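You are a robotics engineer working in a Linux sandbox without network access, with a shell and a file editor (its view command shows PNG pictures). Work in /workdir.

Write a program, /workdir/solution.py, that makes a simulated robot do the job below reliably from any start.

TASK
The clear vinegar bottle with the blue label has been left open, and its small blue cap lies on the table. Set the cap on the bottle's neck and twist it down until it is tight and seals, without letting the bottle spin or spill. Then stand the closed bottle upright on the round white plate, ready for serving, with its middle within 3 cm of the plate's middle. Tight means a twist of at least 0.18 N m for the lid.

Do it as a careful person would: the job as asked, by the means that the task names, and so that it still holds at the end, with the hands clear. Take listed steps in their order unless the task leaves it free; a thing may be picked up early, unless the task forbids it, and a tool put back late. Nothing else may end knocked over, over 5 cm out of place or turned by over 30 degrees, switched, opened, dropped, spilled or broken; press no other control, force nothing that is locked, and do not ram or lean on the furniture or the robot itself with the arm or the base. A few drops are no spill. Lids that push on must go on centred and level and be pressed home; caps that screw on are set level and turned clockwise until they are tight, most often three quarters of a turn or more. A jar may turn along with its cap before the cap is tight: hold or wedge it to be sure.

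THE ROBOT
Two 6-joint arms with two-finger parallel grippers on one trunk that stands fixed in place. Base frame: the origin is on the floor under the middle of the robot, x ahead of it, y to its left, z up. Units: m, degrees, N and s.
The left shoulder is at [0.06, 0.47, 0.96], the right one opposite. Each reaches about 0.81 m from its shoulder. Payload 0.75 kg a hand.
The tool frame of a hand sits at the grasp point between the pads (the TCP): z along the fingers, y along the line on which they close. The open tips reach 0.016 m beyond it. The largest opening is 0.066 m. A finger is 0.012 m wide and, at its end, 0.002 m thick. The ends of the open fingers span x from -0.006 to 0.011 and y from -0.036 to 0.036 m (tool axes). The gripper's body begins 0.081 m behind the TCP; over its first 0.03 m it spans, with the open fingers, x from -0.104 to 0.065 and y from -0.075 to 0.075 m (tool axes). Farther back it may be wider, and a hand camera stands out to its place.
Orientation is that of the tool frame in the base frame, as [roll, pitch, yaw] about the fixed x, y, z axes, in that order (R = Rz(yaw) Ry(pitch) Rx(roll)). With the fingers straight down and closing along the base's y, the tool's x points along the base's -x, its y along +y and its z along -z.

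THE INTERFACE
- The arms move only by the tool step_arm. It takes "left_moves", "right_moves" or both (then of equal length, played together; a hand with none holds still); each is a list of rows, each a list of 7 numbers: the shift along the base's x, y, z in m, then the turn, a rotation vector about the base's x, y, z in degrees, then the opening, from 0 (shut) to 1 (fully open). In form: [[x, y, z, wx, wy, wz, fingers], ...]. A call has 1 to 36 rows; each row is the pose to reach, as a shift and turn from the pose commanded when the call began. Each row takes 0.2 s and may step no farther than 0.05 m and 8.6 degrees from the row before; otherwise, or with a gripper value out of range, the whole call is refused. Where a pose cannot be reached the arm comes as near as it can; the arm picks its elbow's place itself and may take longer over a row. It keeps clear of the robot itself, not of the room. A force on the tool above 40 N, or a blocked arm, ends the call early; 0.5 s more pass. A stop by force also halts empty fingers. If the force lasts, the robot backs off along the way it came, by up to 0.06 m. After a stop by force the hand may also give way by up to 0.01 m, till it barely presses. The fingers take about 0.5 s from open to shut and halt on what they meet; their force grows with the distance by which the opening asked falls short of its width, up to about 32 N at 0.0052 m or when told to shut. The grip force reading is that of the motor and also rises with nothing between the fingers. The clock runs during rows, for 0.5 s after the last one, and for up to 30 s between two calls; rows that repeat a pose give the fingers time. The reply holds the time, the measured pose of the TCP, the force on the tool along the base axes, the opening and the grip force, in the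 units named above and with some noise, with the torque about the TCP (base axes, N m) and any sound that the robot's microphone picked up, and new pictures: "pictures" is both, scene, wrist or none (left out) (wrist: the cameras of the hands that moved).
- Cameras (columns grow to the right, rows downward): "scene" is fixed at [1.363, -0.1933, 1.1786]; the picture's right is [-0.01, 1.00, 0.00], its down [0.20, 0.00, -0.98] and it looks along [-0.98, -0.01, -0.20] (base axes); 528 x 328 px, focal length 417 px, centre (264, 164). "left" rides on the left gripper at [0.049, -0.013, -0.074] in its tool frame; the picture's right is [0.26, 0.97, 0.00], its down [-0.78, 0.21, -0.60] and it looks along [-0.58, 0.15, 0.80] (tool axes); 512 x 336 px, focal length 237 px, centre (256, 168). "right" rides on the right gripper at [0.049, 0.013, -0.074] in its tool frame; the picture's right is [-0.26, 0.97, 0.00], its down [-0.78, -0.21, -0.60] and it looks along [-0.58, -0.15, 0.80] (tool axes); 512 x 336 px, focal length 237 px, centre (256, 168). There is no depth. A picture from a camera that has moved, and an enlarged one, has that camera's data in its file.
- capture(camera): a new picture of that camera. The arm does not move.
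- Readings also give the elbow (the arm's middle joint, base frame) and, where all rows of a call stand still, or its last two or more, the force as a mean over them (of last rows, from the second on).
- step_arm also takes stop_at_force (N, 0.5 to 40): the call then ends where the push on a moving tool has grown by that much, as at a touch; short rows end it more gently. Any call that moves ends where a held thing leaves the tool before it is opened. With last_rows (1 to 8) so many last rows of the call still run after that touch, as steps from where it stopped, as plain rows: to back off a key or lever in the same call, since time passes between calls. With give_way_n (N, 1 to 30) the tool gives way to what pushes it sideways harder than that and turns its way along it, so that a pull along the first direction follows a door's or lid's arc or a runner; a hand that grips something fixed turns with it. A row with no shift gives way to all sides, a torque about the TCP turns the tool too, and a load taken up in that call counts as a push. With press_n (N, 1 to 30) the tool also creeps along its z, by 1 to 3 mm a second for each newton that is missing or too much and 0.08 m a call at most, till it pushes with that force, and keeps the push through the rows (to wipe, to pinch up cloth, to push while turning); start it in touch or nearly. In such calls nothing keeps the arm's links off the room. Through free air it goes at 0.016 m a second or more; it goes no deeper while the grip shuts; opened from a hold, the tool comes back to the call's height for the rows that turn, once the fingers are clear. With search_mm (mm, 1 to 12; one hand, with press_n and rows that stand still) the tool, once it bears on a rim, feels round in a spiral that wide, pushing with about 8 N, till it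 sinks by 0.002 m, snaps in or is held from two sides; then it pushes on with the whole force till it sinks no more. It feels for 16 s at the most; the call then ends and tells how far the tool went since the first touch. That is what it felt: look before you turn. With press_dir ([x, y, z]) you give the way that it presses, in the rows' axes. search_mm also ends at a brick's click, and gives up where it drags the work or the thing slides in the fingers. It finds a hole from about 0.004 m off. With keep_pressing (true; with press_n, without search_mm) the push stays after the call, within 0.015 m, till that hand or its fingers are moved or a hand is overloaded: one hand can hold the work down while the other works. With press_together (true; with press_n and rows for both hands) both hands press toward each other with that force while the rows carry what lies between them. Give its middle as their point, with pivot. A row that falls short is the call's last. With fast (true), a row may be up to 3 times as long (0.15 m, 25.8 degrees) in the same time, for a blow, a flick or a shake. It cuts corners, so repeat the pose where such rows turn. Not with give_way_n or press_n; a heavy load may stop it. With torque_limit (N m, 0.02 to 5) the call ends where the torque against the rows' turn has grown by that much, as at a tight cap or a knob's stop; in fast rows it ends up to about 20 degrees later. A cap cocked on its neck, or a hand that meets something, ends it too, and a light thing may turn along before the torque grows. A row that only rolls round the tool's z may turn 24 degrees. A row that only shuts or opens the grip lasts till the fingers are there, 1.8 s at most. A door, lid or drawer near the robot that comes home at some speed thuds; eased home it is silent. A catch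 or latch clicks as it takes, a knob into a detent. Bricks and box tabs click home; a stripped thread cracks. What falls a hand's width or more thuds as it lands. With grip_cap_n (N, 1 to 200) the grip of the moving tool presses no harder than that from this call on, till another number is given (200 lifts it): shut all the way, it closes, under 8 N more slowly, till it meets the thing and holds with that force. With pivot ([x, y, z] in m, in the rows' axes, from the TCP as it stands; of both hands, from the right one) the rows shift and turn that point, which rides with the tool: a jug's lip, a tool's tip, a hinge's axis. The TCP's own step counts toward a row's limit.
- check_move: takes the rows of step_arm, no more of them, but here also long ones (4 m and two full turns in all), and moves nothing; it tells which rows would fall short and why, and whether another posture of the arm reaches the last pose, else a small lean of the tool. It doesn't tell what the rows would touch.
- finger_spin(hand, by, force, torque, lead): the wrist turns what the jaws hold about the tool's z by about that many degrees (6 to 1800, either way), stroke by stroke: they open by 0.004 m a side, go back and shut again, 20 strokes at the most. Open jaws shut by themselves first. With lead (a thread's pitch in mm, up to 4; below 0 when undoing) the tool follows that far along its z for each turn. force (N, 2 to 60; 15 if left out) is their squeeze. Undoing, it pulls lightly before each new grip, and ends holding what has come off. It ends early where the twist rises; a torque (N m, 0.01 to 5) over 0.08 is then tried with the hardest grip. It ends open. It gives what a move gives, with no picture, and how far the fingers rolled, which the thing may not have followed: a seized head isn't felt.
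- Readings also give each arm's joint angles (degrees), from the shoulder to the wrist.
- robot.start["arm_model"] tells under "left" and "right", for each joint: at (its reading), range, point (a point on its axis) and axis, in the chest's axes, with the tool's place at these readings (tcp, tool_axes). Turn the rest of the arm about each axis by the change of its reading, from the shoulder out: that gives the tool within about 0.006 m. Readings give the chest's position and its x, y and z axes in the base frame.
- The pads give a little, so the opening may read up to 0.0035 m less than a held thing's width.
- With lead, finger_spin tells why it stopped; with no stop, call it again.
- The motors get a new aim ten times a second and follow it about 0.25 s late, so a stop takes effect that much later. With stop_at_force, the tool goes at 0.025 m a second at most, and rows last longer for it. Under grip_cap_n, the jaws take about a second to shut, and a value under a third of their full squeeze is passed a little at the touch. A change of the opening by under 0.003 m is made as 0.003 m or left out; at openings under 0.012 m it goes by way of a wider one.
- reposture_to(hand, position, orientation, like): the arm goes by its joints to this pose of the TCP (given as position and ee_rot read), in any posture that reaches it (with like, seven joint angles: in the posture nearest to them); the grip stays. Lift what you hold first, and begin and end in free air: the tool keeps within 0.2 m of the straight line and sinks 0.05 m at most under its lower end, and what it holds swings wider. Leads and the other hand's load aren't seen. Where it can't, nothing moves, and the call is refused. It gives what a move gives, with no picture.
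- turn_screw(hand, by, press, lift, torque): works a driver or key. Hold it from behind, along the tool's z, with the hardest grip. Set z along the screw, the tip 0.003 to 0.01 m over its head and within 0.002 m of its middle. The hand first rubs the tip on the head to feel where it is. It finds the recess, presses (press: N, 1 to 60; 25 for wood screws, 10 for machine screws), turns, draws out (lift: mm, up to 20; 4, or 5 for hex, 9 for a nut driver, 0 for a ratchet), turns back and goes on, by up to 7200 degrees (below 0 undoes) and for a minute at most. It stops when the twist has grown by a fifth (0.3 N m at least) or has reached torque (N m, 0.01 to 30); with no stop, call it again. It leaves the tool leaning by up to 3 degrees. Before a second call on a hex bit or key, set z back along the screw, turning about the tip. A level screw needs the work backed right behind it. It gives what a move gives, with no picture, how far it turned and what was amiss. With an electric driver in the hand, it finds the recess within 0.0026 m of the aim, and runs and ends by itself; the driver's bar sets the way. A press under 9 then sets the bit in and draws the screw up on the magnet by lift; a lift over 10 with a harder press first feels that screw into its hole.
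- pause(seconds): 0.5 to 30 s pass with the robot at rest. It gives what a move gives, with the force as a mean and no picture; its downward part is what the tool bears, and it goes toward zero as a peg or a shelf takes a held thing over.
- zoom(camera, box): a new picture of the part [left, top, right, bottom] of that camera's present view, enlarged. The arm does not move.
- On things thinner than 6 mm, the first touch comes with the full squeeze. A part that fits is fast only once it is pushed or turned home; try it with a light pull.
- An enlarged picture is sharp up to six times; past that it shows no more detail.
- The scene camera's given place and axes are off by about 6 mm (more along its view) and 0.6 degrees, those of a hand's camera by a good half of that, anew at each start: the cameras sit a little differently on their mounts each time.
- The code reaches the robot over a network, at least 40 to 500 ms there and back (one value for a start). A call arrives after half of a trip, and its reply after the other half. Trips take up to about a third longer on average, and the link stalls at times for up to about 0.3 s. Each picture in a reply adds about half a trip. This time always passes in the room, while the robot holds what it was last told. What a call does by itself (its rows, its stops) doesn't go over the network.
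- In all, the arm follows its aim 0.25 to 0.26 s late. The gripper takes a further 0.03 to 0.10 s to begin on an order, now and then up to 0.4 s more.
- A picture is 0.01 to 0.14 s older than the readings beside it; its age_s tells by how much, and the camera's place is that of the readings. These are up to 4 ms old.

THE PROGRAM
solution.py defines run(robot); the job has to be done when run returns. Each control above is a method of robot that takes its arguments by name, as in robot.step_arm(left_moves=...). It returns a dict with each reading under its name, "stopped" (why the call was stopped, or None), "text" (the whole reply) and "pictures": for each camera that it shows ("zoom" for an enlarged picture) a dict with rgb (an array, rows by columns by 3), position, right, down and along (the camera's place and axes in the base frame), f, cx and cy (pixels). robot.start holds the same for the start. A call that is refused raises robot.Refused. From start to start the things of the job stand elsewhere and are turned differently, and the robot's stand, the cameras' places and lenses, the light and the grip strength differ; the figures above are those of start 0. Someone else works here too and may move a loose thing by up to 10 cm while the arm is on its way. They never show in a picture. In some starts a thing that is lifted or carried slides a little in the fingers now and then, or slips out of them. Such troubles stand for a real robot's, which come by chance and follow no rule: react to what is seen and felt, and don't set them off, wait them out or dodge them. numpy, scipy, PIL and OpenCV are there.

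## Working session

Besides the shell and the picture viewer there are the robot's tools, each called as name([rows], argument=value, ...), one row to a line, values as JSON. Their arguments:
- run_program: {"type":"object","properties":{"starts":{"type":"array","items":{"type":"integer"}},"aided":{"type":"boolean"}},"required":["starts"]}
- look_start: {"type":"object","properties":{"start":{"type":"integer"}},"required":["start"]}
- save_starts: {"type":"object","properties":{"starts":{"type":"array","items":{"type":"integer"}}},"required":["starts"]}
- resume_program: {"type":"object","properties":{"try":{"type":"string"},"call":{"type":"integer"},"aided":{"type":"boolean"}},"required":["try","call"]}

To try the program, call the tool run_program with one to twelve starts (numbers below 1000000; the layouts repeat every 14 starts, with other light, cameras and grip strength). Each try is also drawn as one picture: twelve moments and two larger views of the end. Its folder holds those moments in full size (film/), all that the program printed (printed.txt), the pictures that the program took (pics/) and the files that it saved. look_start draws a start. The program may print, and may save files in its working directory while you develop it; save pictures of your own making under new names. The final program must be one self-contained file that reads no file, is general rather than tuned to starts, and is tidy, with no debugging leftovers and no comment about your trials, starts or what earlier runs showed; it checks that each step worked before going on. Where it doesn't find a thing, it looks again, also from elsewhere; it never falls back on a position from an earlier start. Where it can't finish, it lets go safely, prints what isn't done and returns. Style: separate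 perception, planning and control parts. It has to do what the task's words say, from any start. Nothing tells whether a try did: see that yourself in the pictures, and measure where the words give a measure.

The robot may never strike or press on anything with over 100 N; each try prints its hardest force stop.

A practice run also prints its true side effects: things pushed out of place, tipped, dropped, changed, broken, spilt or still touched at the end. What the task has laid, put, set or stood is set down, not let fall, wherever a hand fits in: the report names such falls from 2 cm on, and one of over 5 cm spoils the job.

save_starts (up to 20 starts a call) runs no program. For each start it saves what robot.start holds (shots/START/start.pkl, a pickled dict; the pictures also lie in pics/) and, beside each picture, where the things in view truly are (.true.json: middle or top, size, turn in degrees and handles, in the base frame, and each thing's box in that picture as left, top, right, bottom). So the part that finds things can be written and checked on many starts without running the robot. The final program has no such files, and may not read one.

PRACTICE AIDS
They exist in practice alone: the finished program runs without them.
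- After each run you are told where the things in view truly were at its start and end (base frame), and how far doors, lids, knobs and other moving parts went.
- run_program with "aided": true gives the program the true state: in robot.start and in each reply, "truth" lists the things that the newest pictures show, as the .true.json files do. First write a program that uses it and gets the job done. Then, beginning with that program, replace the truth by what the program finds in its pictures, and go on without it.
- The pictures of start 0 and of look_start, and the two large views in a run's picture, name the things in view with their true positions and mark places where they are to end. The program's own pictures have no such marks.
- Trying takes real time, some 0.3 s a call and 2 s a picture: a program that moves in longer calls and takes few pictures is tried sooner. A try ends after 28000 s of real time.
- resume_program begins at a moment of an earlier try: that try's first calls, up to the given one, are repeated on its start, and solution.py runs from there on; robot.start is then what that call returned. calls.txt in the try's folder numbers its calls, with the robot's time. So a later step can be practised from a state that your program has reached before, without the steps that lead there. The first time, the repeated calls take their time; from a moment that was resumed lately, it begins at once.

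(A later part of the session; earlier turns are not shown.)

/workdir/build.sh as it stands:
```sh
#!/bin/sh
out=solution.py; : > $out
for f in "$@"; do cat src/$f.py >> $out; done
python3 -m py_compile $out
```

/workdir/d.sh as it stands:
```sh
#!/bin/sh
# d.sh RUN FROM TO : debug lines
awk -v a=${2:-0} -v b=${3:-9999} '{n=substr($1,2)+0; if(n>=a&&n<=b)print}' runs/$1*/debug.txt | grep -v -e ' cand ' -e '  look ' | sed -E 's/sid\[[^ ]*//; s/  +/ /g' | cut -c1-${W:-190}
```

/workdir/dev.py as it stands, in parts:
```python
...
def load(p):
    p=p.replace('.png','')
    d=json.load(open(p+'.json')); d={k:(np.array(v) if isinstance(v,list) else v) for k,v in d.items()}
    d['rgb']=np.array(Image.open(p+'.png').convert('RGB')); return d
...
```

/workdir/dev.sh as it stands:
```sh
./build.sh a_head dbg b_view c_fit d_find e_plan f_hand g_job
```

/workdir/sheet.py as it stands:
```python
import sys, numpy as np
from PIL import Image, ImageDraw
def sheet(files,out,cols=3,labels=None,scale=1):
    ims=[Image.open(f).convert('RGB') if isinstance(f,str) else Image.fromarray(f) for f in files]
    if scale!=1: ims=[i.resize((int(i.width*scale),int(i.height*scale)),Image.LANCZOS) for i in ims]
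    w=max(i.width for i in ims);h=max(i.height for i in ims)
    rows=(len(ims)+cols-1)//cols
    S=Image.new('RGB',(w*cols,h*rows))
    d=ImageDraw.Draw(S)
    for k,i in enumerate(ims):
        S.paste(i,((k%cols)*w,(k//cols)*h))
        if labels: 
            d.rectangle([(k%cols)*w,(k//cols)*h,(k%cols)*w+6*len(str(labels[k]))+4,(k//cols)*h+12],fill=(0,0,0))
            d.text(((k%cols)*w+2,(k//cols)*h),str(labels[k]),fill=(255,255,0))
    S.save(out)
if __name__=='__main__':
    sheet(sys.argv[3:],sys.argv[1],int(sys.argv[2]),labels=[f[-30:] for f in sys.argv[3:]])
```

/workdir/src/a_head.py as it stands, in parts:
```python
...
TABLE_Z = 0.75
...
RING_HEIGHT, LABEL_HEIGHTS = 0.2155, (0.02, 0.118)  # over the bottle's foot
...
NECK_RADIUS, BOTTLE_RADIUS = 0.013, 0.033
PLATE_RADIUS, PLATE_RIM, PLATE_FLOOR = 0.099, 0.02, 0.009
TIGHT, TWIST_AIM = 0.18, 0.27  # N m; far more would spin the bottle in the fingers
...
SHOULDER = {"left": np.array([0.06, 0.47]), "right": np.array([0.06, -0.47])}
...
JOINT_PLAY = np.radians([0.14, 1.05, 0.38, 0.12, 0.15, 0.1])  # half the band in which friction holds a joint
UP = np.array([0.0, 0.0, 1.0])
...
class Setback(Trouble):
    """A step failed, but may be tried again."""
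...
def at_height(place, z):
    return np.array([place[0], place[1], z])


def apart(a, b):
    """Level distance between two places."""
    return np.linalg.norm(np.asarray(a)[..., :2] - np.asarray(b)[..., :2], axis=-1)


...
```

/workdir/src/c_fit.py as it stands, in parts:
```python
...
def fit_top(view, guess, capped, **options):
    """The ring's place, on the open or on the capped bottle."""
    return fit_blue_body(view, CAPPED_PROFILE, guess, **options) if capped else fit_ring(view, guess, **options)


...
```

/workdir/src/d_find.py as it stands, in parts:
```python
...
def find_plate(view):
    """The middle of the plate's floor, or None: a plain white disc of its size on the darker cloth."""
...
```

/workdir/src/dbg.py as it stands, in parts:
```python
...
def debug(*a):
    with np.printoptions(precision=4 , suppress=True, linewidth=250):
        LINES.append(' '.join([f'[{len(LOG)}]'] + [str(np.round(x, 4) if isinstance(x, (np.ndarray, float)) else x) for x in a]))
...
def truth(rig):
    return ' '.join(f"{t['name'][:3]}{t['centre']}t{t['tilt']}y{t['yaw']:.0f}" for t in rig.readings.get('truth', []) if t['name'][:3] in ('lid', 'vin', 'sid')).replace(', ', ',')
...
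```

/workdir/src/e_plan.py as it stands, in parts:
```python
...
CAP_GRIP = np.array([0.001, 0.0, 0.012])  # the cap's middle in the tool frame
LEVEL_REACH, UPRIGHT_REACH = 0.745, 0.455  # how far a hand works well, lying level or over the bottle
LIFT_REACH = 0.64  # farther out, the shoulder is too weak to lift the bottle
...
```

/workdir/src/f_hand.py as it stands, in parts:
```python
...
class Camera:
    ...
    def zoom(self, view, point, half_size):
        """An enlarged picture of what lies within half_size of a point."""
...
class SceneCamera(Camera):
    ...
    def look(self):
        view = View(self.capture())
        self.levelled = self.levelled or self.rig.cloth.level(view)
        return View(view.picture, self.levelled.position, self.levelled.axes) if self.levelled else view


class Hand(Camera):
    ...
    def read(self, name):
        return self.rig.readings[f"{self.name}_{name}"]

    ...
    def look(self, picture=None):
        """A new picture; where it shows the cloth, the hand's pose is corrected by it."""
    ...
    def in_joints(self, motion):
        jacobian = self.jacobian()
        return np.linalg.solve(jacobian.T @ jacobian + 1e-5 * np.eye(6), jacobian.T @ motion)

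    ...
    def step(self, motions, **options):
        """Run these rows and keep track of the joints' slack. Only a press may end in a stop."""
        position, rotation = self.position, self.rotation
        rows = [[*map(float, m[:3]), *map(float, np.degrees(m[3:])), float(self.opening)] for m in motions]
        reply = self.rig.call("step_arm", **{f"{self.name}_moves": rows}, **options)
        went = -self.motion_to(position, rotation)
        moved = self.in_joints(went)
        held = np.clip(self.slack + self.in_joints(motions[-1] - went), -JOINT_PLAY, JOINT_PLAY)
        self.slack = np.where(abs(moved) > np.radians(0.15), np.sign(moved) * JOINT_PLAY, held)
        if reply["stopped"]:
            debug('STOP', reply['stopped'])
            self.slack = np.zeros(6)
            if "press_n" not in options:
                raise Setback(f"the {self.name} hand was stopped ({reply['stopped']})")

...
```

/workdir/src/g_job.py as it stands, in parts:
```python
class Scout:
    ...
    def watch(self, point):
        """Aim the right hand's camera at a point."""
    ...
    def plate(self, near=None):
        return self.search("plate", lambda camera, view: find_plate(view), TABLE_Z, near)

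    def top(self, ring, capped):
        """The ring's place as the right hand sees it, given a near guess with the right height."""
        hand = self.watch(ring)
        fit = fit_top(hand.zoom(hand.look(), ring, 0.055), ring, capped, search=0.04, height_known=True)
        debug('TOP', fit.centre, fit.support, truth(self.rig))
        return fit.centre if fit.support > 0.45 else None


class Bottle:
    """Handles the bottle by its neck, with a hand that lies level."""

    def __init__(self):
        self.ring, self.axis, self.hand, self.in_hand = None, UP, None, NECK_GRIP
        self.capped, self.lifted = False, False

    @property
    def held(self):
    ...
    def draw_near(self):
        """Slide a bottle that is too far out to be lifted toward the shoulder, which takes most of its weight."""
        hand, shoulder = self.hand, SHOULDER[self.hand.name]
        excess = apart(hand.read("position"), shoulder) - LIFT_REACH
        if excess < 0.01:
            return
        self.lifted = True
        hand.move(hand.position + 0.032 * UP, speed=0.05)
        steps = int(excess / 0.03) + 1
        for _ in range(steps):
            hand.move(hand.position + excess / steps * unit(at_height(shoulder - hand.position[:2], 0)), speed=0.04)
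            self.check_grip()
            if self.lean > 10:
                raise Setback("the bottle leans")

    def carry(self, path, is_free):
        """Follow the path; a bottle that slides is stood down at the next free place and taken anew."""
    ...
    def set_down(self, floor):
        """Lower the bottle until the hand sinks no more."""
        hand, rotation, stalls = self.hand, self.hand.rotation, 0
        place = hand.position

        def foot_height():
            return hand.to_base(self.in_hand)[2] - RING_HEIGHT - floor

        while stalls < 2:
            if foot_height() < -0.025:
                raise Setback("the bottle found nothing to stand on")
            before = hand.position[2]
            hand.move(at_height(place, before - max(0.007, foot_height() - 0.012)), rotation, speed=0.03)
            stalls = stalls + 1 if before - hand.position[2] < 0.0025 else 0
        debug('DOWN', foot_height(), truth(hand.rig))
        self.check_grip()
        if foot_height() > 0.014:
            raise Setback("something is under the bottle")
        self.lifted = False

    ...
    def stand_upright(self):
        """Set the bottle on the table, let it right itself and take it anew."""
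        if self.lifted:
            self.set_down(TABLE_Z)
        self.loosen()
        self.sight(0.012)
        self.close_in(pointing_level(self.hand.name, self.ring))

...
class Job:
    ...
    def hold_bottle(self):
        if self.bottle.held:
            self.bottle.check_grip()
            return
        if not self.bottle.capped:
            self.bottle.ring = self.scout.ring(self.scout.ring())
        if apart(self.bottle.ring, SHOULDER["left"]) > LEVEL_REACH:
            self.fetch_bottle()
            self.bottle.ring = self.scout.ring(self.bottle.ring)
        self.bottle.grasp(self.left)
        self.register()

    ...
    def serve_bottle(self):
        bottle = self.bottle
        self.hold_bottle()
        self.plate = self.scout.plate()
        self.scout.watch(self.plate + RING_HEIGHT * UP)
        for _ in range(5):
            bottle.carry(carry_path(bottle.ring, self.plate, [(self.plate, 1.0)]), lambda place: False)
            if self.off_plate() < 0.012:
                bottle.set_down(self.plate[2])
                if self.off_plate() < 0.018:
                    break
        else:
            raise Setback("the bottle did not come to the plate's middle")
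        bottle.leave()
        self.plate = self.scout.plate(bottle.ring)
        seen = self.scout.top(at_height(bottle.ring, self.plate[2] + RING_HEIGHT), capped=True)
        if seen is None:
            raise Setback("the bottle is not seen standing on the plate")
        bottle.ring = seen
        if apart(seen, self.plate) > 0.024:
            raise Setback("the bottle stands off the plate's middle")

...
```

```bash
cd /workdir; python3 - <<'E'
def sub(p,*pairs):
    s=open(p).read()
    for a,b in pairs:
        assert s.count(a)==1,(p,a,s.count(a))
        s=s.replace(a,b)
    open(p,'w').write(s)
open('ed.py','w').write('''def sub(p,*pairs):
    s=open(p).read()
    for a,b in pairs:
        assert s.count(a)==1,(p,a,s.count(a))
        s=s.replace(a,b)
    open(p,'w').write(s)
def block(p,a,b,new):
    s=open(p).read(); i=s.index(a); j=s.index(b,i+1) if b else len(s)
    assert s.count(a)==1,(p,a)
    open(p,'w').write(s[:i]+new+s[j:])
''')
from ed import block
sub('src/a_head.py',("0.099, 0.02, 0.009","0.099, 0.02, 0.007"))
sub('src/e_plan.py',("LEVEL_REACH, UPRIGHT_REACH = 0.745, 0.455","LEVEL_REACH, UPRIGHT_REACH = 0.69, 0.455"))
sub('src/f_hand.py',('''        position, rotation = self.position, self.rotation
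        rows''','''        position, rotation, wanted = self.position, self.rotation, self.in_joints(motions[-1] - motions[0])
        rows'''),
('''np.where(abs(moved) > np.radians(0.15), np.sign(moved) * JOINT_PLAY, held)''','''np.where((abs(moved) > np.radians(0.15)) & (moved * wanted >= 0), np.sign(moved) * JOINT_PLAY, held)'''))
sub('src/g_job.py',("0.032 * UP, speed=0.05","0.026 * UP, speed=0.05"),
('''                raise Setback("the bottle leans")
''','''                raise Setback("the bottle leans")
        self.stand_upright()
'''),
("while stalls < 2:","while stalls < (2 if foot_height() < 0.007 else 5):"),
("> LEVEL_REACH:","> max(LEVEL_REACH, apart(self.bottle.ring, SHOULDER[\"right\"])):"),
)
block('src/g_job.py','    def top(self, ring, capped):','class Bottle:','''    def top(self, ring, capped):
        """The ring's place as the right hand sees it, given a near guess with the right height."""
        hand = self.watch(at_height(ring, TABLE_Z + RING_HEIGHT / 2) if capped else ring)
        fit = fit_top(hand.zoom(hand.look(), ring, 0.055), ring, capped, search=0.04, height_known=True)
        debug('TOP', fit.centre, fit.support, truth(self.rig))
        return fit.centre if fit.support > 0.35 else None


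''')
sub('src/g_job.py',("lambda camera, view: find_plate(view), TABLE_Z, near)","lambda camera, view: find_plate(view), TABLE_Z + RING_HEIGHT / 2, near)"),
("self.scout.watch(self.plate + RING_HEIGHT * UP)","self.plate = self.scout.plate(self.plate)"))
E
./dev.sh
```

```text
(no output)
```

run_program(starts=[1,4,5,7,10,12], aided=true)

```text
start 1: the program ran to its end; ended at 258 s after 213 calls; force stops 0; side effects: none; picture: runs/019_start1/film.png
truly, at the start (base frame, m): vinegar bottle middle [0.375, 0.007, 0.866], turned 137.0 degrees; side plate middle [0.401, 0.299, 0.76], turned -30.0 degrees; lid middle [0.44, -0.15, 0.759], turned -90.0 degrees
truly, at the end (base frame, m): vinegar bottle middle [0.411, 0.294, 0.873], turned -177.0 degrees; side plate middle [0.401, 0.299, 0.76], turned -30.0 degrees; lid middle [0.411, 0.294, 0.984], turned 107.0 degrees; cap middle [0.687, 0.471, 1.034], turned -90.0 degrees
Done: the cap is tight and the bottle stands on the plate.

start 4: the program ran to its end; ended at 215 s after 201 calls; force stops 0; side effects: none; picture: runs/019_start4/film.png
truly, at the start (base frame, m): vinegar bottle middle [0.44, -0.073, 0.866], turned 28.0 degrees; side plate middle [0.336, 0.193, 0.76], turned -87.0 degrees; lid middle [0.39, -0.15, 0.759], turned -90.0 degrees
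truly, at the end (base frame, m): vinegar bottle middle [0.341, 0.2, 0.873], turned 59.0 degrees; side plate middle [0.336, 0.193, 0.76], turned -87.0 degrees; lid middle [0.341, 0.2, 0.984], turned -92.0 degrees
Done: the cap is tight and the bottle stands on the plate.

start 5: the program ran to its end; ended at 411 s after 259 calls; force stops 0; side effects: none; picture: runs/019_start5/film.png
truly, at the start (base frame, m): vinegar bottle middle [0.518, -0.2, 0.866], turned -31.0 degrees; side plate middle [0.416, 0.072, 0.76], turned 40.0 degrees; lid middle [0.44, -0.2, 0.759], turned -90.0 degrees
truly, at the end (base frame, m): vinegar bottle middle [0.418, 0.071, 0.873], turned 5.0 degrees; side plate middle [0.416, 0.072, 0.76], turned 40.0 degrees; lid middle [0.418, 0.071, 0.984], turned -106.0 degrees
Trying again: the bottle stands off the plate's middle.
Done: the cap is tight and the bottle stands on the plate.

start 7: the program ran to its end; ended at 109 s after 77 calls; force stops 1, the hardest at 40 N; side effects: vinegar is still touched; picture: runs/019_start7/film.png
truly, at the start (base frame, m): vinegar bottle middle [0.48, -0.12, 0.866], turned 29.0 degrees; side plate middle [0.347, 0.247, 0.76], turned -42.0 degrees; lid middle [0.34, -0.15, 0.759], turned -90.0 degrees; water cup middle [0.568, 0.047, 0.774], turned -122.0 degrees
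truly, at the end (base frame, m): vinegar bottle middle [0.468, -0.09, 0.867], turned 34.0 degrees; side plate middle [0.347, 0.247, 0.76], turned -42.0 degrees; lid middle [0.34, -0.15, 0.759], turned -90.0 degrees; palm syrup cup middle [0.612, -0.096, 0.77], turned -110.0 degrees; water cup middle [0.568, 0.047, 0.774], turned -122.0 degrees; sugar bowl middle [0.703, -0.254, 0.778], turned -97.0 degrees; large banana leaf middle [0.757, -0.194, 0.754], its own corners [[0.661, -0.044, 0.778], [0.668, -0.353, 0.764], [0.86, -0.345, 0.75], [0.849, -0.036, 0.77]], 100% lying open; dark wooden spoon middle [0.776, -0.142, 0.764], turned -82.0 degrees; tamarind cup middle [0.583, 0.212, 0.772], turned -104.0 degrees; cap middle [0.587, 0.471, 1.034], turned -90.0 degrees; crispy fried fish middle [0.763, 0.2, 0.788], turned -95.0 degrees; small banana leaf middle [0.722, 0.205, 0.771], its own corners [[0.665, 0.297, 0.775], [0.664, 0.12, 0.774], [0.778, 0.115, 0.77], [0.788, 0.291, 0.77]], 100% lying open; dried chilli middle [0.843, -0.178, 0.76], turned -94.0 degrees
Trying again: the right hand was stopped (stopped in row 4 (right hand): the held thing left the tool; the commanded pose is now the measured one).
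Trying again: the bottle's neck is not where it was.
Not done: the right hand was stopped (stopped in row 5 (right hand): the force on the tool passed its limit at 40 N (the readings are from after the stop); the commanded pose is now the measured one).

start 10: the program ran to its end; ended at 238 s after 233 calls; force stops 0; side effects: vinegar is still touched; vinegar/cap is still touched; picture: runs/019_start10/film.png
truly, at the start (base frame, m): vinegar bottle middle [0.309, -0.043, 0.866], turned -105.0 degrees; side plate middle [0.334, 0.332, 0.76], turned -148.0 degrees; lid middle [0.39, -0.15, 0.759], turned -90.0 degrees
truly, at the end (base frame, m): vinegar bottle middle [0.29, -0.09, 0.869], turned -111.0 degrees; side plate middle [0.334, 0.332, 0.76], turned -148.0 degrees; lid middle [0.292, -0.089, 1.06], turned -86.0 degrees; water cup middle [0.618, 0.047, 0.774], turned -122.0 degrees; palm syrup cup middle [0.662, -0.096, 0.77], turned -110.0 degrees
Trying again: the cap did not drop onto the neck.
Trying again: the cap could not be lined up with the neck.
Trying again: the cap could not be lined up with the neck.
Not done: too many setbacks.

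start 12: the program ran to its end; ended at 70 s after 67 calls; force stops 0; side effects: vinegar is still touched; vinegar/cap is still touched; picture: runs/019_start12/film.png
truly, at the start (base frame, m): vinegar bottle middle [0.392, 0.006, 0.866], turned -66.0 degrees; side plate middle [0.304, 0.182, 0.76], turned -171.0 degrees; lid middle [0.39, -0.15, 0.759], turned -90.0 degrees; cap middle [0.637, 0.471, 1.034], turned -90.0 degrees
truly, at the end (base frame, m): vinegar bottle middle [0.394, 0.006, 0.867], turned -65.0 degrees; side plate middle [0.304, 0.182, 0.76], turned -171.0 degrees; lid middle [0.3, -0.126, 1.129], turned -30.0 degrees; water cup middle [0.618, 0.047, 0.774], turned -122.0 degrees; palm syrup cup middle [0.662, -0.096, 0.77], turned -110.0 degrees; tamarind cup middle [0.633, 0.212, 0.772], turned -104.0 degrees; garlic cup middle [0.625, 0.32, 0.77], turned 28.0 degrees
Trying again: the bottle's neck is not where it was.
Trying again: the bottle's neck is not where it was.
Trying again: the bottle's neck is not where it was.
Not done: too many setbacks.
```

```bash
cd /workdir; echo S7; ./d.sh 019_start7 10 | cut -c1-170; echo S12; ./d.sh 019_start12 56
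```

```text
S7
[10] confirm [ 0.4796 -0.1156 0.9655] 0.917
[10] FOUND bottle right [ 0.4796 -0.1156 0.9655] vin[0.48,-0.12,0.866]t0y29 lid[0.34,-0.15,0.759]t0y-90
[11] plate [0.3395 0.2377 0.77 ] 0.99700266
[11] FOUND plate scene [0.3395 0.2377 0.757 ] vin[0.48,-0.12,0.866]t0y29 lid[0.34,-0.15,0.759]t0y-90
[13] confirm [ 0.3338 -0.1592 0.759 ] 0.739
[13] FOUND cap scene [ 0.3338 -0.1592 0.759 ] vin[0.48,-0.12,0.866]t0y29 lid[0.34,-0.15,0.759]t0y-90
[14] move right [ 0.3 -0.2 1.18] err [-0.3 1.2 -1.6] [0. 0. 0.] [1.2, -0.2, -8.8] [51.7, -8.0, 0.0, 77.9, -5.7, 91.7, -0.5]
[17] move right [ 0.336 -0.1926 1.049 ] err [-2.1 -5.8 13.2] [-2.4 -0.2 -0.5] [0.2, 2.5, 7.2] [60.7, -14.2, 0.0, 147.8, -138.3, 53.0, -26.7]
[18] move right [ 0.336 -0.1926 1.049 ] err [ 0.1 -0.6 0.3] [ 0.2 -0.1 -0. ] [-3.5, -10.6, -0.4] [61.3, -11.2, 0.0, 147.3, -137.8, 54.4, -27.9]
[19] ring [ 0.4655 -0.1106 0.9677] [-0. -0.] 0.9536 [-83.9 -23.5 151.6] vin[0.48,-0.12,0.866]t0y29 lid[0.34,-0.15,0.759]t0y-90
[20] move right [ 0.3482 -0.1734 0.989 ] err [-1.9 -3.2 -4. ] [ 0.8 -0.2 0.1] [-3.6, -6.1, 6.5] [59.1, 5.3, 0.0, 147.7, -148.3, 65.5, -11.1]
[21] ring [ 0.4669 -0.1103 0.9666] [ 0. -0.] 0.9757 [-20.3 -1.6 137.6] vin[0.48,-0.12,0.866]t0y29 lid[0.34,-0.15,0.759]t0y-90
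[22] move right [ 0.3894 -0.1519 0.979 ] err [-0.4 0.7 -0.3] [ 0.3 -0.1 0. ] [-8.0, -7.9, 3.5] [54.2, 12.3, 0.0, 138.6, -153.2, 62.6, -9.2]
[23] ring [ 0.4684 -0.1093 0.9661] [ 0. -0.] 0.9365 [-13.3 0.7 89.8] vin[0.48,-0.12,0.866]t0y29 lid[0.34,-0.15,0.759]t0y-90
[24] move right [ 0.4305 -0.1296 0.961 ] err [-0. 0.6 -0.3] [ 0.2 -0.4 -0.1] [-9.0, -7.5, 4.7] [50.4, 20.4, 0.0, 129.5, -157.1, 60.5, -7.6]
[25] ring [ 0.4679 -0.1093 0.9662] [ 0. -0.] 0.9635 [ 5.7 0.3 42.2] vin[0.48,-0.12,0.866]t0y29 lid[0.34,-0.15,0.759]t0y-90
[26] move right [ 0.4652 -0.1107 0.9497] err [-0.6 0.1 -2.6] [ 0.1 -0.5 -0. ] [-8.6, -8.6, 4.6] [48.0, 26.6, 0.0, 121.3, -159.3, 58.1, -7.2]
[27] move right [ 0.4652 -0.1107 0.9497] err [ 1.1 -0.1 1.2] [-0.2 0.2 -0.1] [-1.4, -1.0, -7.4] [47.7, 26.5, 0.0, 121.0, -159.7, 58.5, -7.2]
[28] ring [ 0.4678 -0.109 0.9656] [ 0. -0.] 0.8645 [14.7 -0.9 2.2] vin[0.48,-0.12,0.866]t0y29 lid[0.34,-0.15,0.759]t0y-90
[31] ring [ 0.4682 -0.1091 0.9661] [ 0.2 -0.8] 0.8441 [12.8 -0.4 2. ] vin[0.48,-0.12,0.867]t0y29 lid[0.34,-0.15,0.759]t0y-90
[31] SPOT [ 0.417 -0.01 ]
[32] move right [ 0.4667 -0.1104 0.9707] err [-0. 0.4 -0.9] [-0. -0.3 -0. ] [4.1, 5.8, -2.7] [47.1, 23.1, 0.0, 121.1, -161.0, 54.6, -7.3]
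[33] ring [ 0.4687 -0.107 0.9602] [4.7 0.1] 0.6493 [-9.7 -1.6 3.3] vin[0.477,-0.122,0.867]t0y30 lid[0.34,-0.15,0.759]t0y-90
[34] move right [ 0.4661 -0.1121 0.9932] err [ 1.4 -1.8 -12.7] [ 0.9 -1.1 0.4] [9.4, 9.2, -17.0] [46.8, 20.6, 0.0, 121.4, -160.1, 51.4, -8.7]
[35] STOP stopped in row 4 (right hand): the held thing left the tool; the commanded pose is now the measured one
[38] move right [ 0.427 -0.1311 1.0177] err [ 1.5 -0.1 1.7] [0. 0. 0.] [9.8, 9.9, -5.9] [49.5, 10.7, 0.0, 129.4, -157.9, 52.8, -10.2]
[39] move right [ 0.4025 -0.1461 1.16 ] err [-0.2 1.6 -4. ] [0. 0. 0.] [-0.1, 1.0, -9.1] [51.8, -10.7, 0.0, 123.4, -137.2, 30.1, -35.4]
[40] move right [ 0.3 -0.2 1.18] err [-0.9 -0.4 13. ] [0. 0. 0.] [6.8, 9.4, 3.2] [66.8, -33.5, 0.0, 135.0, -108.5, 36.9, -64.8]
[43] confirm [ 0.4696 -0.1333 0.9655] 0.8347
[43] FOUND bottle scene [ 0.4696 -0.1333 0.9655] vin[0.477,-0.123,0.866]t0y29 lid[0.34,-0.15,0.759]t0y-90
[44] move right [ 0.3769 -0.2095 1.14 ] err [ 1.9 -0.2 -3.8] [-0.2 -1.7 0.3] [10.4, 9.2, 7.7] [38.6, 0.1, 0.0, 76.9, 1.3, 85.8, -15.3]
[46] confirm [ 0.4761 -0.1185 0.9655] 0.9364
[46] FOUND bottle right [ 0.4761 -0.1185 0.9655] vin[0.477,-0.123,0.866]t0y29 lid[0.34,-0.15,0.759]t0y-90
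[47] plate [0.3395 0.2377 0.77 ] 0.99689454
[47] FOUND plate scene [0.3395 0.2377 0.757 ] vin[0.477,-0.123,0.866]t0y29 lid[0.34,-0.15,0.759]t0y-90
[49] confirm [ 0.3338 -0.1592 0.759 ] 0.741
[49] FOUND cap scene [ 0.3338 -0.1592 0.759 ] vin[0.477,-0.123,0.866]t0y29 lid[0.34,-0.15,0.759]t0y-90
[50] move right [ 0.3 -0.2 1.18] err [-2.2 0.4 -0.9] [0. 0. 0.] [-0.1, -0.5, -9.5] [49.9, -7.2, 0.0, 76.4, -2.3, 93.9, -4.7]
[53] move right [ 0.3324 -0.1955 1.049 ] err [-1. -7.7 13.2] [-1.9 0. 0.1] [0.3, 1.8, 8.2] [61.1, -15.1, 0.0, 148.6, -137.3, 53.3, -27.8]
[54] move right [ 0.3324 -0.1955 1.049 ] err [-0.9 -0.7 -0.5] [-0.3 -0.3 -0.3] [-4.1, -10.8, 2.2] [61.7, -12.1, 0.0, 148.4, -137.9, 54.6, -27.2]
[55] ring [ 0.4617 -0.1135 0.9683] [-0. -0.] 0.9333 [-83.3 -21.4 152.5] vin[0.477,-0.123,0.866]t0y29 lid[0.34,-0.15,0.759]t0y-90
[56] move right [ 0.3445 -0.1763 0.989 ] err [-1.4 -1.6 -3.6] [ 1. -0.3 0.1] [-6.5, -8.6, 5.9] [59.7, 4.7, 0.0, 148.2, -147.7, 65.5, -11.6]
[57] ring [ 0.4636 -0.1128 0.967 ] [ 0. -0.] 0.9815 [-19.8 -0.9 137. ] vin[0.477,-0.123,0.866]t0y29 lid[0.34,-0.15,0.759]t0y-90
[58] move right [ 0.386 -0.1544 0.979 ] err [0.6 1.1 3. ] [-0.2 0. 0. ] [-7.1, -8.6, 4.3] [54.4, 11.7, 0.0, 139.2, -153.0, 63.1, -8.9]
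[59] ring [ 0.4658 -0.1115 0.9659] [ 0. -0.] 0.9794 [-16.8 0.6 89.4] vin[0.477,-0.123,0.866]t0y29 lid[0.34,-0.15,0.759]t0y-90
[60] move right [ 0.4279 -0.1319 0.961 ] err [-0.4 0.2 -1.8] [ 0.4 -0.5 0.2] [-8.8, -7.9, 4.3] [50.6, 20.1, 0.0, 130.3, -156.8, 60.9, -7.8]
[61] ring [ 0.4652 -0.1118 0.9662] [ 0. -0.] 0.9347 [ 6.9 0.2 42.6] vin[0.477,-0.123,0.866]t0y29 lid[0.34,-0.15,0.759]t0y-90
[62] move right [ 0.4626 -0.1132 0.9497] err [-0.7 -0.3 -0.9] [-0.1 -0.1 0. ] [-9.7, -7.8, 4.0] [48.0, 26.2, 0.0, 122.1, -159.3, 59.0, -7.1]
[63] ring [ 0.465 -0.1114 0.966 ] [ 0. -0.] 0.8707 [17.3 -0.4 3.7] vin[0.477,-0.123,0.866]t0y29 lid[0.34,-0.15,0.759]t0y-90
[66] ring [ 0.4656 -0.1114 0.966 ] [ 0.9 -0. ] 0.959 [16.9 -0.2 2.6] vin[0.477,-0.122,0.867]t0y29 lid[0.34,-0.15,0.759]t0y-90
[66] SPOT [ 0.417 -0.01 ]
[67] move right [ 0.4635 -0.1129 0.9666] err [ 0.1 -0.7 -13.7] [ 1.2 -1.4 0.4] [7.9, 9.6, -18.3] [47.4, 24.6, 0.0, 122.1, -160.4, 55.6, -7.4]
[68] move right [ 0.4635 -0.1129 0.9666] err [-0.3 0.5 -1.7] [-0. -0.6 -0.4] [5.8, 8.9, -16.7] [47.1, 23.3, 0.0, 122.1, -161.6, 55.5, -6.5]
[69] ring [ 0.4655 -0.1109 0.9816] [ 0.2 -0.6] 0.8921 [16.7 -0.2 2.6] vin[0.478,-0.121,0.882]t1y31 lid[0.34,-0.15,0.759]t0y-90
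[70] move right [ 0.4474 -0.0792 0.9668] err [ 1.4 -0.4 10. ] [-1.1 1.1 0.4] [-7.2, -9.8, 2.3] [50.8, 24.0, 0.0, 119.2, -160.7, 55.5, -7.6]
[71] move right [ 0.4474 -0.0792 0.9668] err [-0.2 1.5 10. ] [-0.7 1.6 -0.3] [3.3, 2.8, 7.5] [50.8, 24.1, 0.0, 119.3, -161.7, 55.6, -7.7]
[72] move right [ 0.4474 -0.0792 0.9668] err [ 1.6 -0.8 9.4] [-0.9 1.2 0.3] [0.5, -2.3, 10.4] [50.6, 24.0, 0.0, 119.3, -161.0, 55.5, -7.6]
[73] move right [ 0.4474 -0.0792 0.9668] err [ 2.1 -1.3 9.3] [-1. 1. 0.5] [1.9, -2.1, 15.3] [50.6, 24.0, 0.0, 119.3, -160.8, 55.4, -7.6]
[74] ring [ 0.4568 -0.0743 0.961 ] [ 3.7 -0.4] 0.7533 [-15.3 -1.2 9.1] vin[0.467,-0.09,0.867]t1y33 lid[0.34,-0.15,0.759]t0y-90
[75] move right [ 0.4495 -0.0805 0.9608] err [ 0.4 -0.3 13.7] [-0.7 0.9 0. ] [-2.3, -9.0, 27.5] [50.6, 24.9, 0.0, 119.2, -161.1, 57.5, -7.0]
[76] move right [ 0.4495 -0.0805 0.9607] err [ 2. 0.7 11.6] [-0.7 1.4 0.1] [-5.6, -13.5, 33.8] [50.5, 25.7, 0.0, 118.8, -161.6, 58.1, -7.0]
[77] STOP stopped in row 5 (right hand): the force on the tool passed its limit at 40 N (the readings are from after the stop); the commanded pose is now the measured one
S12
[56] move right [ 0.3883 -0.1455 0.8591] err [ 3.5 2.9 -0.5] [0. 0. 0.] [-0.7, -1.8, -9.2] [46.0, 28.7, 0.0, 88.6, -3.5, 61.9, 47.5]
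[57] move right [ 0.3918 -0.1426 1.06 ] err [ 4.6 5.6 14. ] [-1.2 1.2 0.1] [-11.8, -11.8, -11.1] [46.0, 22.5, 0.0, 56.5, -3.1, 98.5, 45.6]
[58] move right [ 0.3918 -0.1426 1.06 ] err [ 0.4 1.5 -8.4] [ 0.5 -1. -0.3] [13.1, 14.8, 7.5] [45.8, 22.6, 0.0, 60.7, -2.6, 97.0, 45.1]
[59] move right [ 0.2983 -0.1242 1.14 ] err [1.1 2. 1.2] [ 0.9 -1.7 -0.7] [8.5, 12.7, 9.4] [56.5, -3.0, 0.0, 81.9, -2.3, 76.2, -15.1]
[60] plate [0.302 0.1797 0.77 ] 0.8296907
[60] FOUND plate scene [0.302 0.1797 0.757 ] vin[0.391,0.006,0.867]t1y-66 lid[0.301,-0.125,1.129]t24y-30
[60] SPOT [ 0.303 -0.12 ]
[61] move left [0.3906 0.0132 0.9656] err [ 1.3 -1.4 -14.5] [-1.2 -0.8 -0. ] [-2.0, 0.9, -18.4] [60.6, 29.0, 0.0, 113.5, -156.7, 54.2, -15.6]
[62] move left [0.3906 0.0132 0.9656] err [ 1.3 -0.6 11.4] [ 0.9 1.1 -0.2] [4.7, -10.2, -4.2] [60.7, 26.5, 0.0, 113.6, -156.6, 54.8, -16.1]
[63] move left [0.3906 0.0132 0.9656] err [ 0.8 -0.6 11.4] [0.9 1.3 0.1] [4.4, -5.8, 6.3] [60.6, 26.5, 0.0, 113.8, -157.3, 54.9, -15.8]
[64] move left [0.3906 0.0132 0.9656] err [ 1.7 0.9 11.5] [ 1.1 1. -0.4] [4.9, -1.9, 14.8] [60.6, 26.5, 0.0, 113.8, -156.7, 55.0, -15.8]
[65] ring [0.3822 0.0291 0.9822] [0. 0.] 0.0 [ 5.6 -4.3 -17.4] vin[0.394,0.006,0.867]t1y-65 lid[0.3,-0.126,1.129]t24y-30
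[66] ring [0.3822 0.0291 0.9822] [0. 0.] 0.0 [ 5.6 -4.3 -17.4] vin[0.394,0.006,0.867]t1y-65 lid[0.3,-0.126,1.129]t24y-30
[67] ring [0.3822 0.0291 0.9822] [0. 0.] 0.0 [ 5.6 -4.3 -17.4] vin[0.394,0.006,0.867]t1y-65 lid[0.3,-0.126,1.129]t24y-30
```

View /workdir/runs/019_start7/film.png

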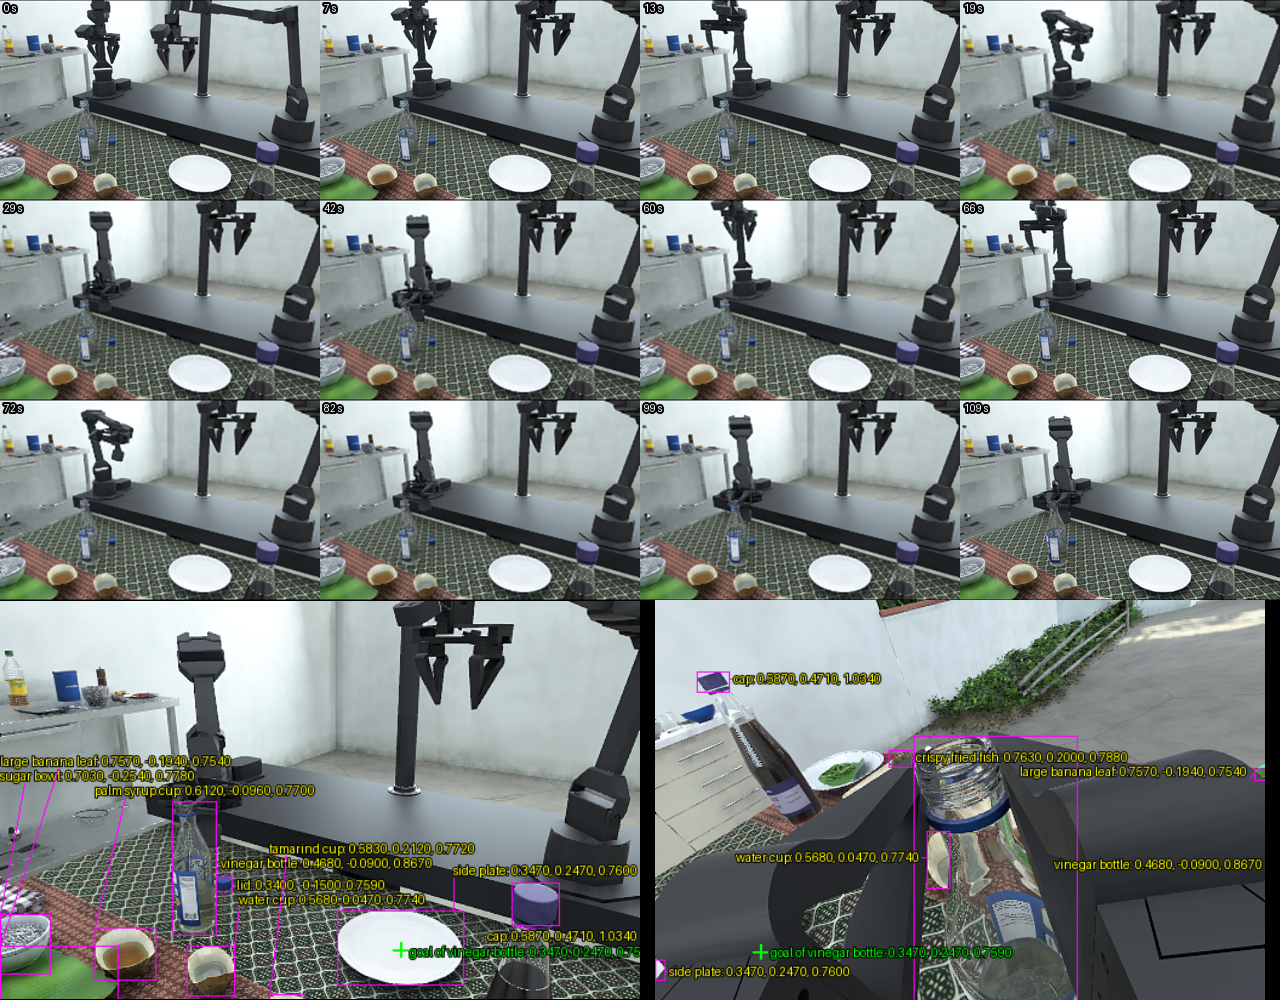

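```bash
cd /workdir; python3 - <<'E'
import pickle
from sheet import sheet
ims=[];lab=[]
for run,calls in (('019_start7',(31,33,74)),('019_start12',(65,)),):
    L,N=pickle.load(open(f'runs/{run}/log.pkl','rb'))
    for c in calls:
        for k,p in L[c-1][2]['pictures'].items(): ims.append(p['rgb']);lab.append((run,c))
L,N=pickle.load(open('runs/019_start7/log.pkl','rb'))
for c in (25,43):
    for k,p in L[c-1][2]['pictures'].items(): ims.append(p['rgb']);lab.append((7,c))
sheet(ims,'view/a.png',3,lab)
E
./d.sh 019_start10 75 150 | cut -c1-170
```

```text
[75] move right [ 0.3924 -0.154 1.06 ] err [5.7 4.1 7.9] [-1.2 0.9 0. ] [-10.9, -9.1, -11.2] [44.0, 23.5, 0.0, 55.8, -1.3, 101.7, 46.3]
[76] move right [ 0.232 -0.1271 1.14 ] err [ 2. 4.7 -2.1] [ 0.6 -2.6 -0.3] [8.1, 14.9, 10.8] [63.5, -3.2, 0.0, 80.3, -0.2, 87.4, -12.1]
[77] plate [0.3331 0.3347 0.77 ] 0.68796825
[77] FOUND plate scene [0.3331 0.3347 0.757 ] vin[0.284,-0.019,0.867]t1y-107 lid[0.232,-0.118,1.13]t17y-11
[77] SPOT [ 0.283 -0.08 ]
[78] move left [ 0.2847 -0.0173 0.9661] err [ -1.7 0.2 -16.5] [-1.8 -1.5 0.2] [5.2, -14.6, -15.8] [70.3, 23.3, 0.0, 123.9, -151.1, 57.3, -12.8]
[79] move left [ 0.2847 -0.0173 0.9661] err [-0.5 -0. -7.5] [-1.2 -0.2 0. ] [0.6, 1.7, -16.8] [70.3, 22.7, 0.0, 123.7, -150.9, 57.9, -13.7]
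[80] move left [ 0.2847 -0.0173 0.9661] err [-0.2 -0.4 -0.3] [-0.4 0.2 -0. ] [-0.4, -1.1, -17.3] [70.3, 22.0, 0.0, 123.6, -151.0, 57.9, -13.7]
[81] ring [ 0.2846 -0.0187 0.9829] [-3.9 2.3] 0.9272 [17.1 0.3 0.8] vin[0.286,-0.021,0.884]t4y-108 lid[0.232,-0.119,1.13]t17y-11
[82] move left [ 0.2842 -0.049 0.9664] err [-0.5 0.9 4.7] [ 0.8 0. -0.2] [-4.5, 16.2, 0.0] [71.4, 24.7, 0.0, 117.3, -150.2, 55.6, -14.6]
[83] ring [ 0.2839 -0.0487 0.9883] [-3.5 3.3] 0.8836 [17.1 0.3 0.7] vin[0.285,-0.053,0.889]t4y-109 lid[0.231,-0.119,1.13]t17y-11
[84] move left [ 0.2829 -0.0793 0.9664] err [ 0.4 -0.2 -2.3] [ 0.2 -0.2 0.1] [-4.6, 16.2, 1.1] [72.1, 28.8, 0.0, 110.8, -150.2, 52.7, -16.0]
[85] ring [ 0.2835 -0.0802 0.9811] [-3.1 2.4] 0.8994 [17.1 0.3 0.7] vin[0.284,-0.082,0.882]t4y-110 lid[0.231,-0.119,1.13]t17y-11
[86] move left [ 0.2833 -0.0795 0.9571] err [-0.8 -1.1 2. ] [-0.2 0. 0.1] [-2.6, 7.8, 2.2] [72.3, 29.5, 0.0, 110.6, -150.3, 53.0, -15.9]
[87] move left [ 0.2833 -0.0795 0.9521] err [-0.1 -1. 0.3] [0.3 0.2 0.3] [0.4, -2.6, 1.8] [72.1, 30.8, 0.0, 110.7, -151.4, 54.5, -14.5]
[88] move left [ 0.2833 -0.0795 0.9454] err [0.1 0.4 5. ] [ 0.5 0.3 -0.3] [1.7, -0.5, 3.7] [72.3, 31.2, 0.0, 110.7, -150.7, 55.3, -14.6]
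[89] move left [ 0.2833 -0.0795 0.9434] err [ 0.3 -0.2 6.7] [1. 0.7 0.3] [-0.4, 0.4, 8.1] [72.0, 31.5, 0.0, 110.7, -151.9, 55.9, -13.8]
[89] DOWN 0.0016 vin[0.283,-0.083,0.868]t4y-111 lid[0.231,-0.119,1.13]t17y-11
[90] ring [ 0.2838 -0.0805 0.9671] [-3.2 2.9] 0.9067 [17. 0.4 1.1] vin[0.283,-0.083,0.868]t4y-111 lid[0.231,-0.119,1.13]t17y-11
[93] ring [ 0.2934 -0.0928 0.9657] [-0. -0.] 0.7516 [19.2 -0.9 16.6] vin[0.288,-0.089,0.866]t0y-111 lid[0.231,-0.119,1.13]t17y-11
[94] move left [ 0.2917 -0.0904 0.9492] err [-1.1 -0.5 1.5] [0.2 0.1 0.1] [-5.6, 14.3, 4.3] [71.9, 32.4, 0.0, 107.3, -150.1, 53.0, -16.1]
[95] move left [ 0.2917 -0.0904 0.9492] err [1.1 0.1 0.9] [ 0.1 0.1 -0.1] [-6.0, 10.5, 4.7] [71.6, 32.6, 0.0, 107.3, -150.2, 53.0, -16.1]
[96] ring [ 0.2928 -0.0922 0.9657] [-0. -0.] 0.8858 [15.5 1.1 1.6] vin[0.288,-0.089,0.866]t0y-111 lid[0.23,-0.119,1.131]t17y-11
[99] ring [ 0.2931 -0.0916 0.9658] [-0.8 -0.5] 0.9359 [15.7 -0.2 0.7] vin[0.289,-0.089,0.867]t0y-111 lid[0.23,-0.119,1.131]t17y-11
[100] CAP IN HAND [ 1.2 -0. 9.5] 0.5406 0.0304 vin[0.289,-0.089,0.867]t0y-111 lid[0.23,-0.119,1.131]t17y-11
[101] move right [ 0.2302 -0.1938 1.14 ] err [0.7 2.1 4.2] [-0. 0.1 0.1] [5.9, 11.7, 8.2] [59.9, -15.8, 0.0, 92.9, -2.3, 85.8, -9.9]
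[103] TOP [ 0.2921 -0.091 0.9658] 0.701 vin[0.289,-0.089,0.867]t0y-111 lid[0.229,-0.187,1.134]t18y-18
[104] move right [ 0.2921 -0.0913 1.0493] err [ 0.6 -0.3 -6.6] [ 1.1 -0.4 0.1] [-11.0, -16.8, -10.0] [58.7, 18.7, 0.0, 68.4, -0.6, 95.3, -11.7]
[108] friction [-0.020397259583829676, 0.008724830572925833, 0.06547155539963553]
[109] CAP IN HAND [ 1. -0.2 9.8] 0.5588 0.0304 vin[0.289,-0.09,0.867]t0y-110 lid[0.291,-0.089,1.031]t4y127
[110] move right [ 0.2914 -0.0921 1.0221] err [-2. 0.3 2.5] [-0.1 0.2 0.2] [11.2, 17.7, 5.7] [59.5, 17.2, 0.0, 74.0, -1.6, 89.7, -154.1]
[111] move right [ 0.2914 -0.0921 1.0071] err [-0.1 0.3 -1.6] [-0.2 -0.1 0.2] [1.0, 4.4, 6.9] [59.1, 17.6, 0.0, 77.1, -1.4, 86.2, -154.4]
[112] move right [ 0.2914 -0.0921 1.0071] err [ 0.6 -1.1 -1.3] [ 0.2 -0.2 -0.4] [-9.3, -13.5, -6.8] [59.0, 17.7, 0.0, 76.9, -1.4, 86.6, -155.1]
[113] move right [ 0.2914 -0.0921 1.0071] err [ 1.6 -0.3 2.2] [0. 0. 0.] [-1.4, -4.6, -9.1] [59.0, 17.7, 0.0, 76.3, -1.5, 87.1, -154.8]
[115] side [ 0.2922 -0.0921 0.9657] 0.8631 vin[0.289,-0.09,0.867]t0y-110 lid[0.291,-0.09,0.999]t0y127
[115] ALIGN [ 2.5 -1.9 2. ] 0.3239 [0. 0. 0.]
[116] move right [ 0.2905 -0.0905 1.0073] err [ 0.4 -1.4 -0.6] [ 0.2 -0.1 0.1] [2.6, 3.4, 8.1] [59.3, 17.8, 0.0, 76.6, -1.6, 86.9, -154.4]
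[117] move right [ 0.2905 -0.0905 1.0073] err [-0.4 0.8 -1.6] [ 0.3 -0. 0.1] [-8.4, -17.1, -6.1] [59.6, 18.1, 0.0, 76.3, -1.6, 86.9, -154.1]
[118] move right [ 0.2905 -0.0905 1.0073] err [-0.3 0.4 -0.3] [0.1 0.1 0.1] [4.3, 8.4, -3.2] [59.5, 17.9, 0.0, 76.3, -1.6, 86.9, -154.2]
[120] side [ 0.2922 -0.0922 0.9657] 0.868 vin[0.289,-0.09,0.867]t0y-110 lid[0.288,-0.087,0.997]t0y127
[120] ALIGN [-1. 3.2 -0.1] 0.3833 [-1. 2.4 0.3]
[121] move right [ 0.2912 -0.0933 1.0071] err [ 0.3 -0.2 2.8] [-0.2 0.2 0. ] [10.0, 18.8, 5.5] [59.1, 17.1, 0.0, 77.0, -1.6, 86.6, -154.6]
[122] move right [ 0.2912 -0.0933 1.0071] err [ 0.7 -0.2 -2.3] [-0.2 -0.1 0. ] [0.5, 0.6, 4.3] [59.0, 17.4, 0.0, 77.6, -1.4, 86.0, -154.8]
[123] move right [ 0.2912 -0.0933 1.0071] err [ 0.6 -1.3 -1.1] [ 0.4 -0.3 0. ] [-5.8, -11.8, -4.4] [59.0, 17.6, 0.0, 77.0, -1.5, 86.9, -154.8]
[125] side [ 0.2922 -0.0922 0.9657] 0.8692 vin[0.289,-0.09,0.867]t0y-110 lid[0.289,-0.092,0.996]t1y127
[125] ALIGN [ 0.4 -1.1 -1.4] 0.3952 [-0.3 -0.3 0.1]
[126] STOP stopped in row 10 (right hand): it sank and bears again, or is held from two sides; the commanded pose is now the measured one
[128] side [ 0.2932 -0.0918 0.9658] 0.8786 vin[0.289,-0.09,0.867]t0y-110 lid[0.291,-0.089,0.983]t13y127
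[128] lift 0.0095 8.703147
[129] move right [ 0.2933 -0.0918 1.0525] err [0.5 1.9 0.2] [0. 0. 0.] [-4.0, -6.1, -9.7] [59.0, 17.7, 0.0, 68.0, -1.5, 94.6, -155.0]
[131] ring [ 0.2929 -0.092 0.9656] [-0.8 -0.3] 0.9127 [15.7 -0. 0.9] vin[0.289,-0.09,0.867]t0y-110 lid[0.289,-0.088,1.055]t11y-86
[134] ring [ 0.2921 -0.0922 0.9658] [-0. -0.] 0.8474 [15.6 0.7 0.5] vin[0.289,-0.09,0.866]t0y-110 lid[0.29,-0.088,1.056]t11y-86
[135] move left [ 0.2904 -0.0897 0.9493] err [0.2 0.4 5.5] [ 0.6 -0.1 -0.1] [3.8, -14.7, -10.8] [71.6, 31.9, 0.0, 107.6, -150.6, 52.7, -15.1]
[136] move left [ 0.2904 -0.0897 0.9493] err [0. 0. 2.] [-0. 0. 0.] [-4.5, 13.1, 4.9] [71.6, 32.2, 0.0, 107.6, -150.6, 52.6, -15.6]
[137] move left [ 0.2904 -0.0897 0.9493] err [ 0. 0.1 -0.1] [-0.2 -0. 0.1] [-4.1, 12.3, 5.3] [71.6, 32.4, 0.0, 107.5, -150.6, 52.6, -15.6]
[138] ring [ 0.2921 -0.0921 0.9658] [-0. -0.] 0.8631 [17. 0. 2.9] vin[0.289,-0.09,0.866]t0y-110 lid[0.29,-0.088,1.056]t11y-86
[141] ring [ 0.2921 -0.0922 0.9657] [-0.6 -0.7] 0.9043 [16.2 0.2 2.9] vin[0.289,-0.09,0.867]t0y-110 lid[0.29,-0.088,1.056]t11y-86
[142] CAP IN HAND [-0.8 -0.9 11.7] 0.3915 0.0304 vin[0.289,-0.09,0.867]t0y-110 lid[0.29,-0.088,1.056]t11y-86
[143] move right [ 0.2293 -0.1945 1.14 ] err [-2.2 -0.2 11.1] [-0.9 -1. -0.5] [4.0, 8.5, 5.7] [59.8, -16.4, 0.0, 91.7, -1.7, 87.4, -10.6]
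[145] TOP [ 0.2924 -0.0923 0.9657] 0.8625 vin[0.289,-0.09,0.867]t0y-110 lid[0.225,-0.191,1.143]t32y-17
[146] move right [ 0.2926 -0.0926 1.0492] err [ 1.6 2. -5.3] [ 0.5 -0.7 0.5] [-10.9, -18.3, -9.1] [58.3, 18.9, 0.0, 67.9, -0.1, 95.3, -12.1]
[150] friction [0.02269610516159646, 0.04005655289812701, 0.017698484222074148]
```

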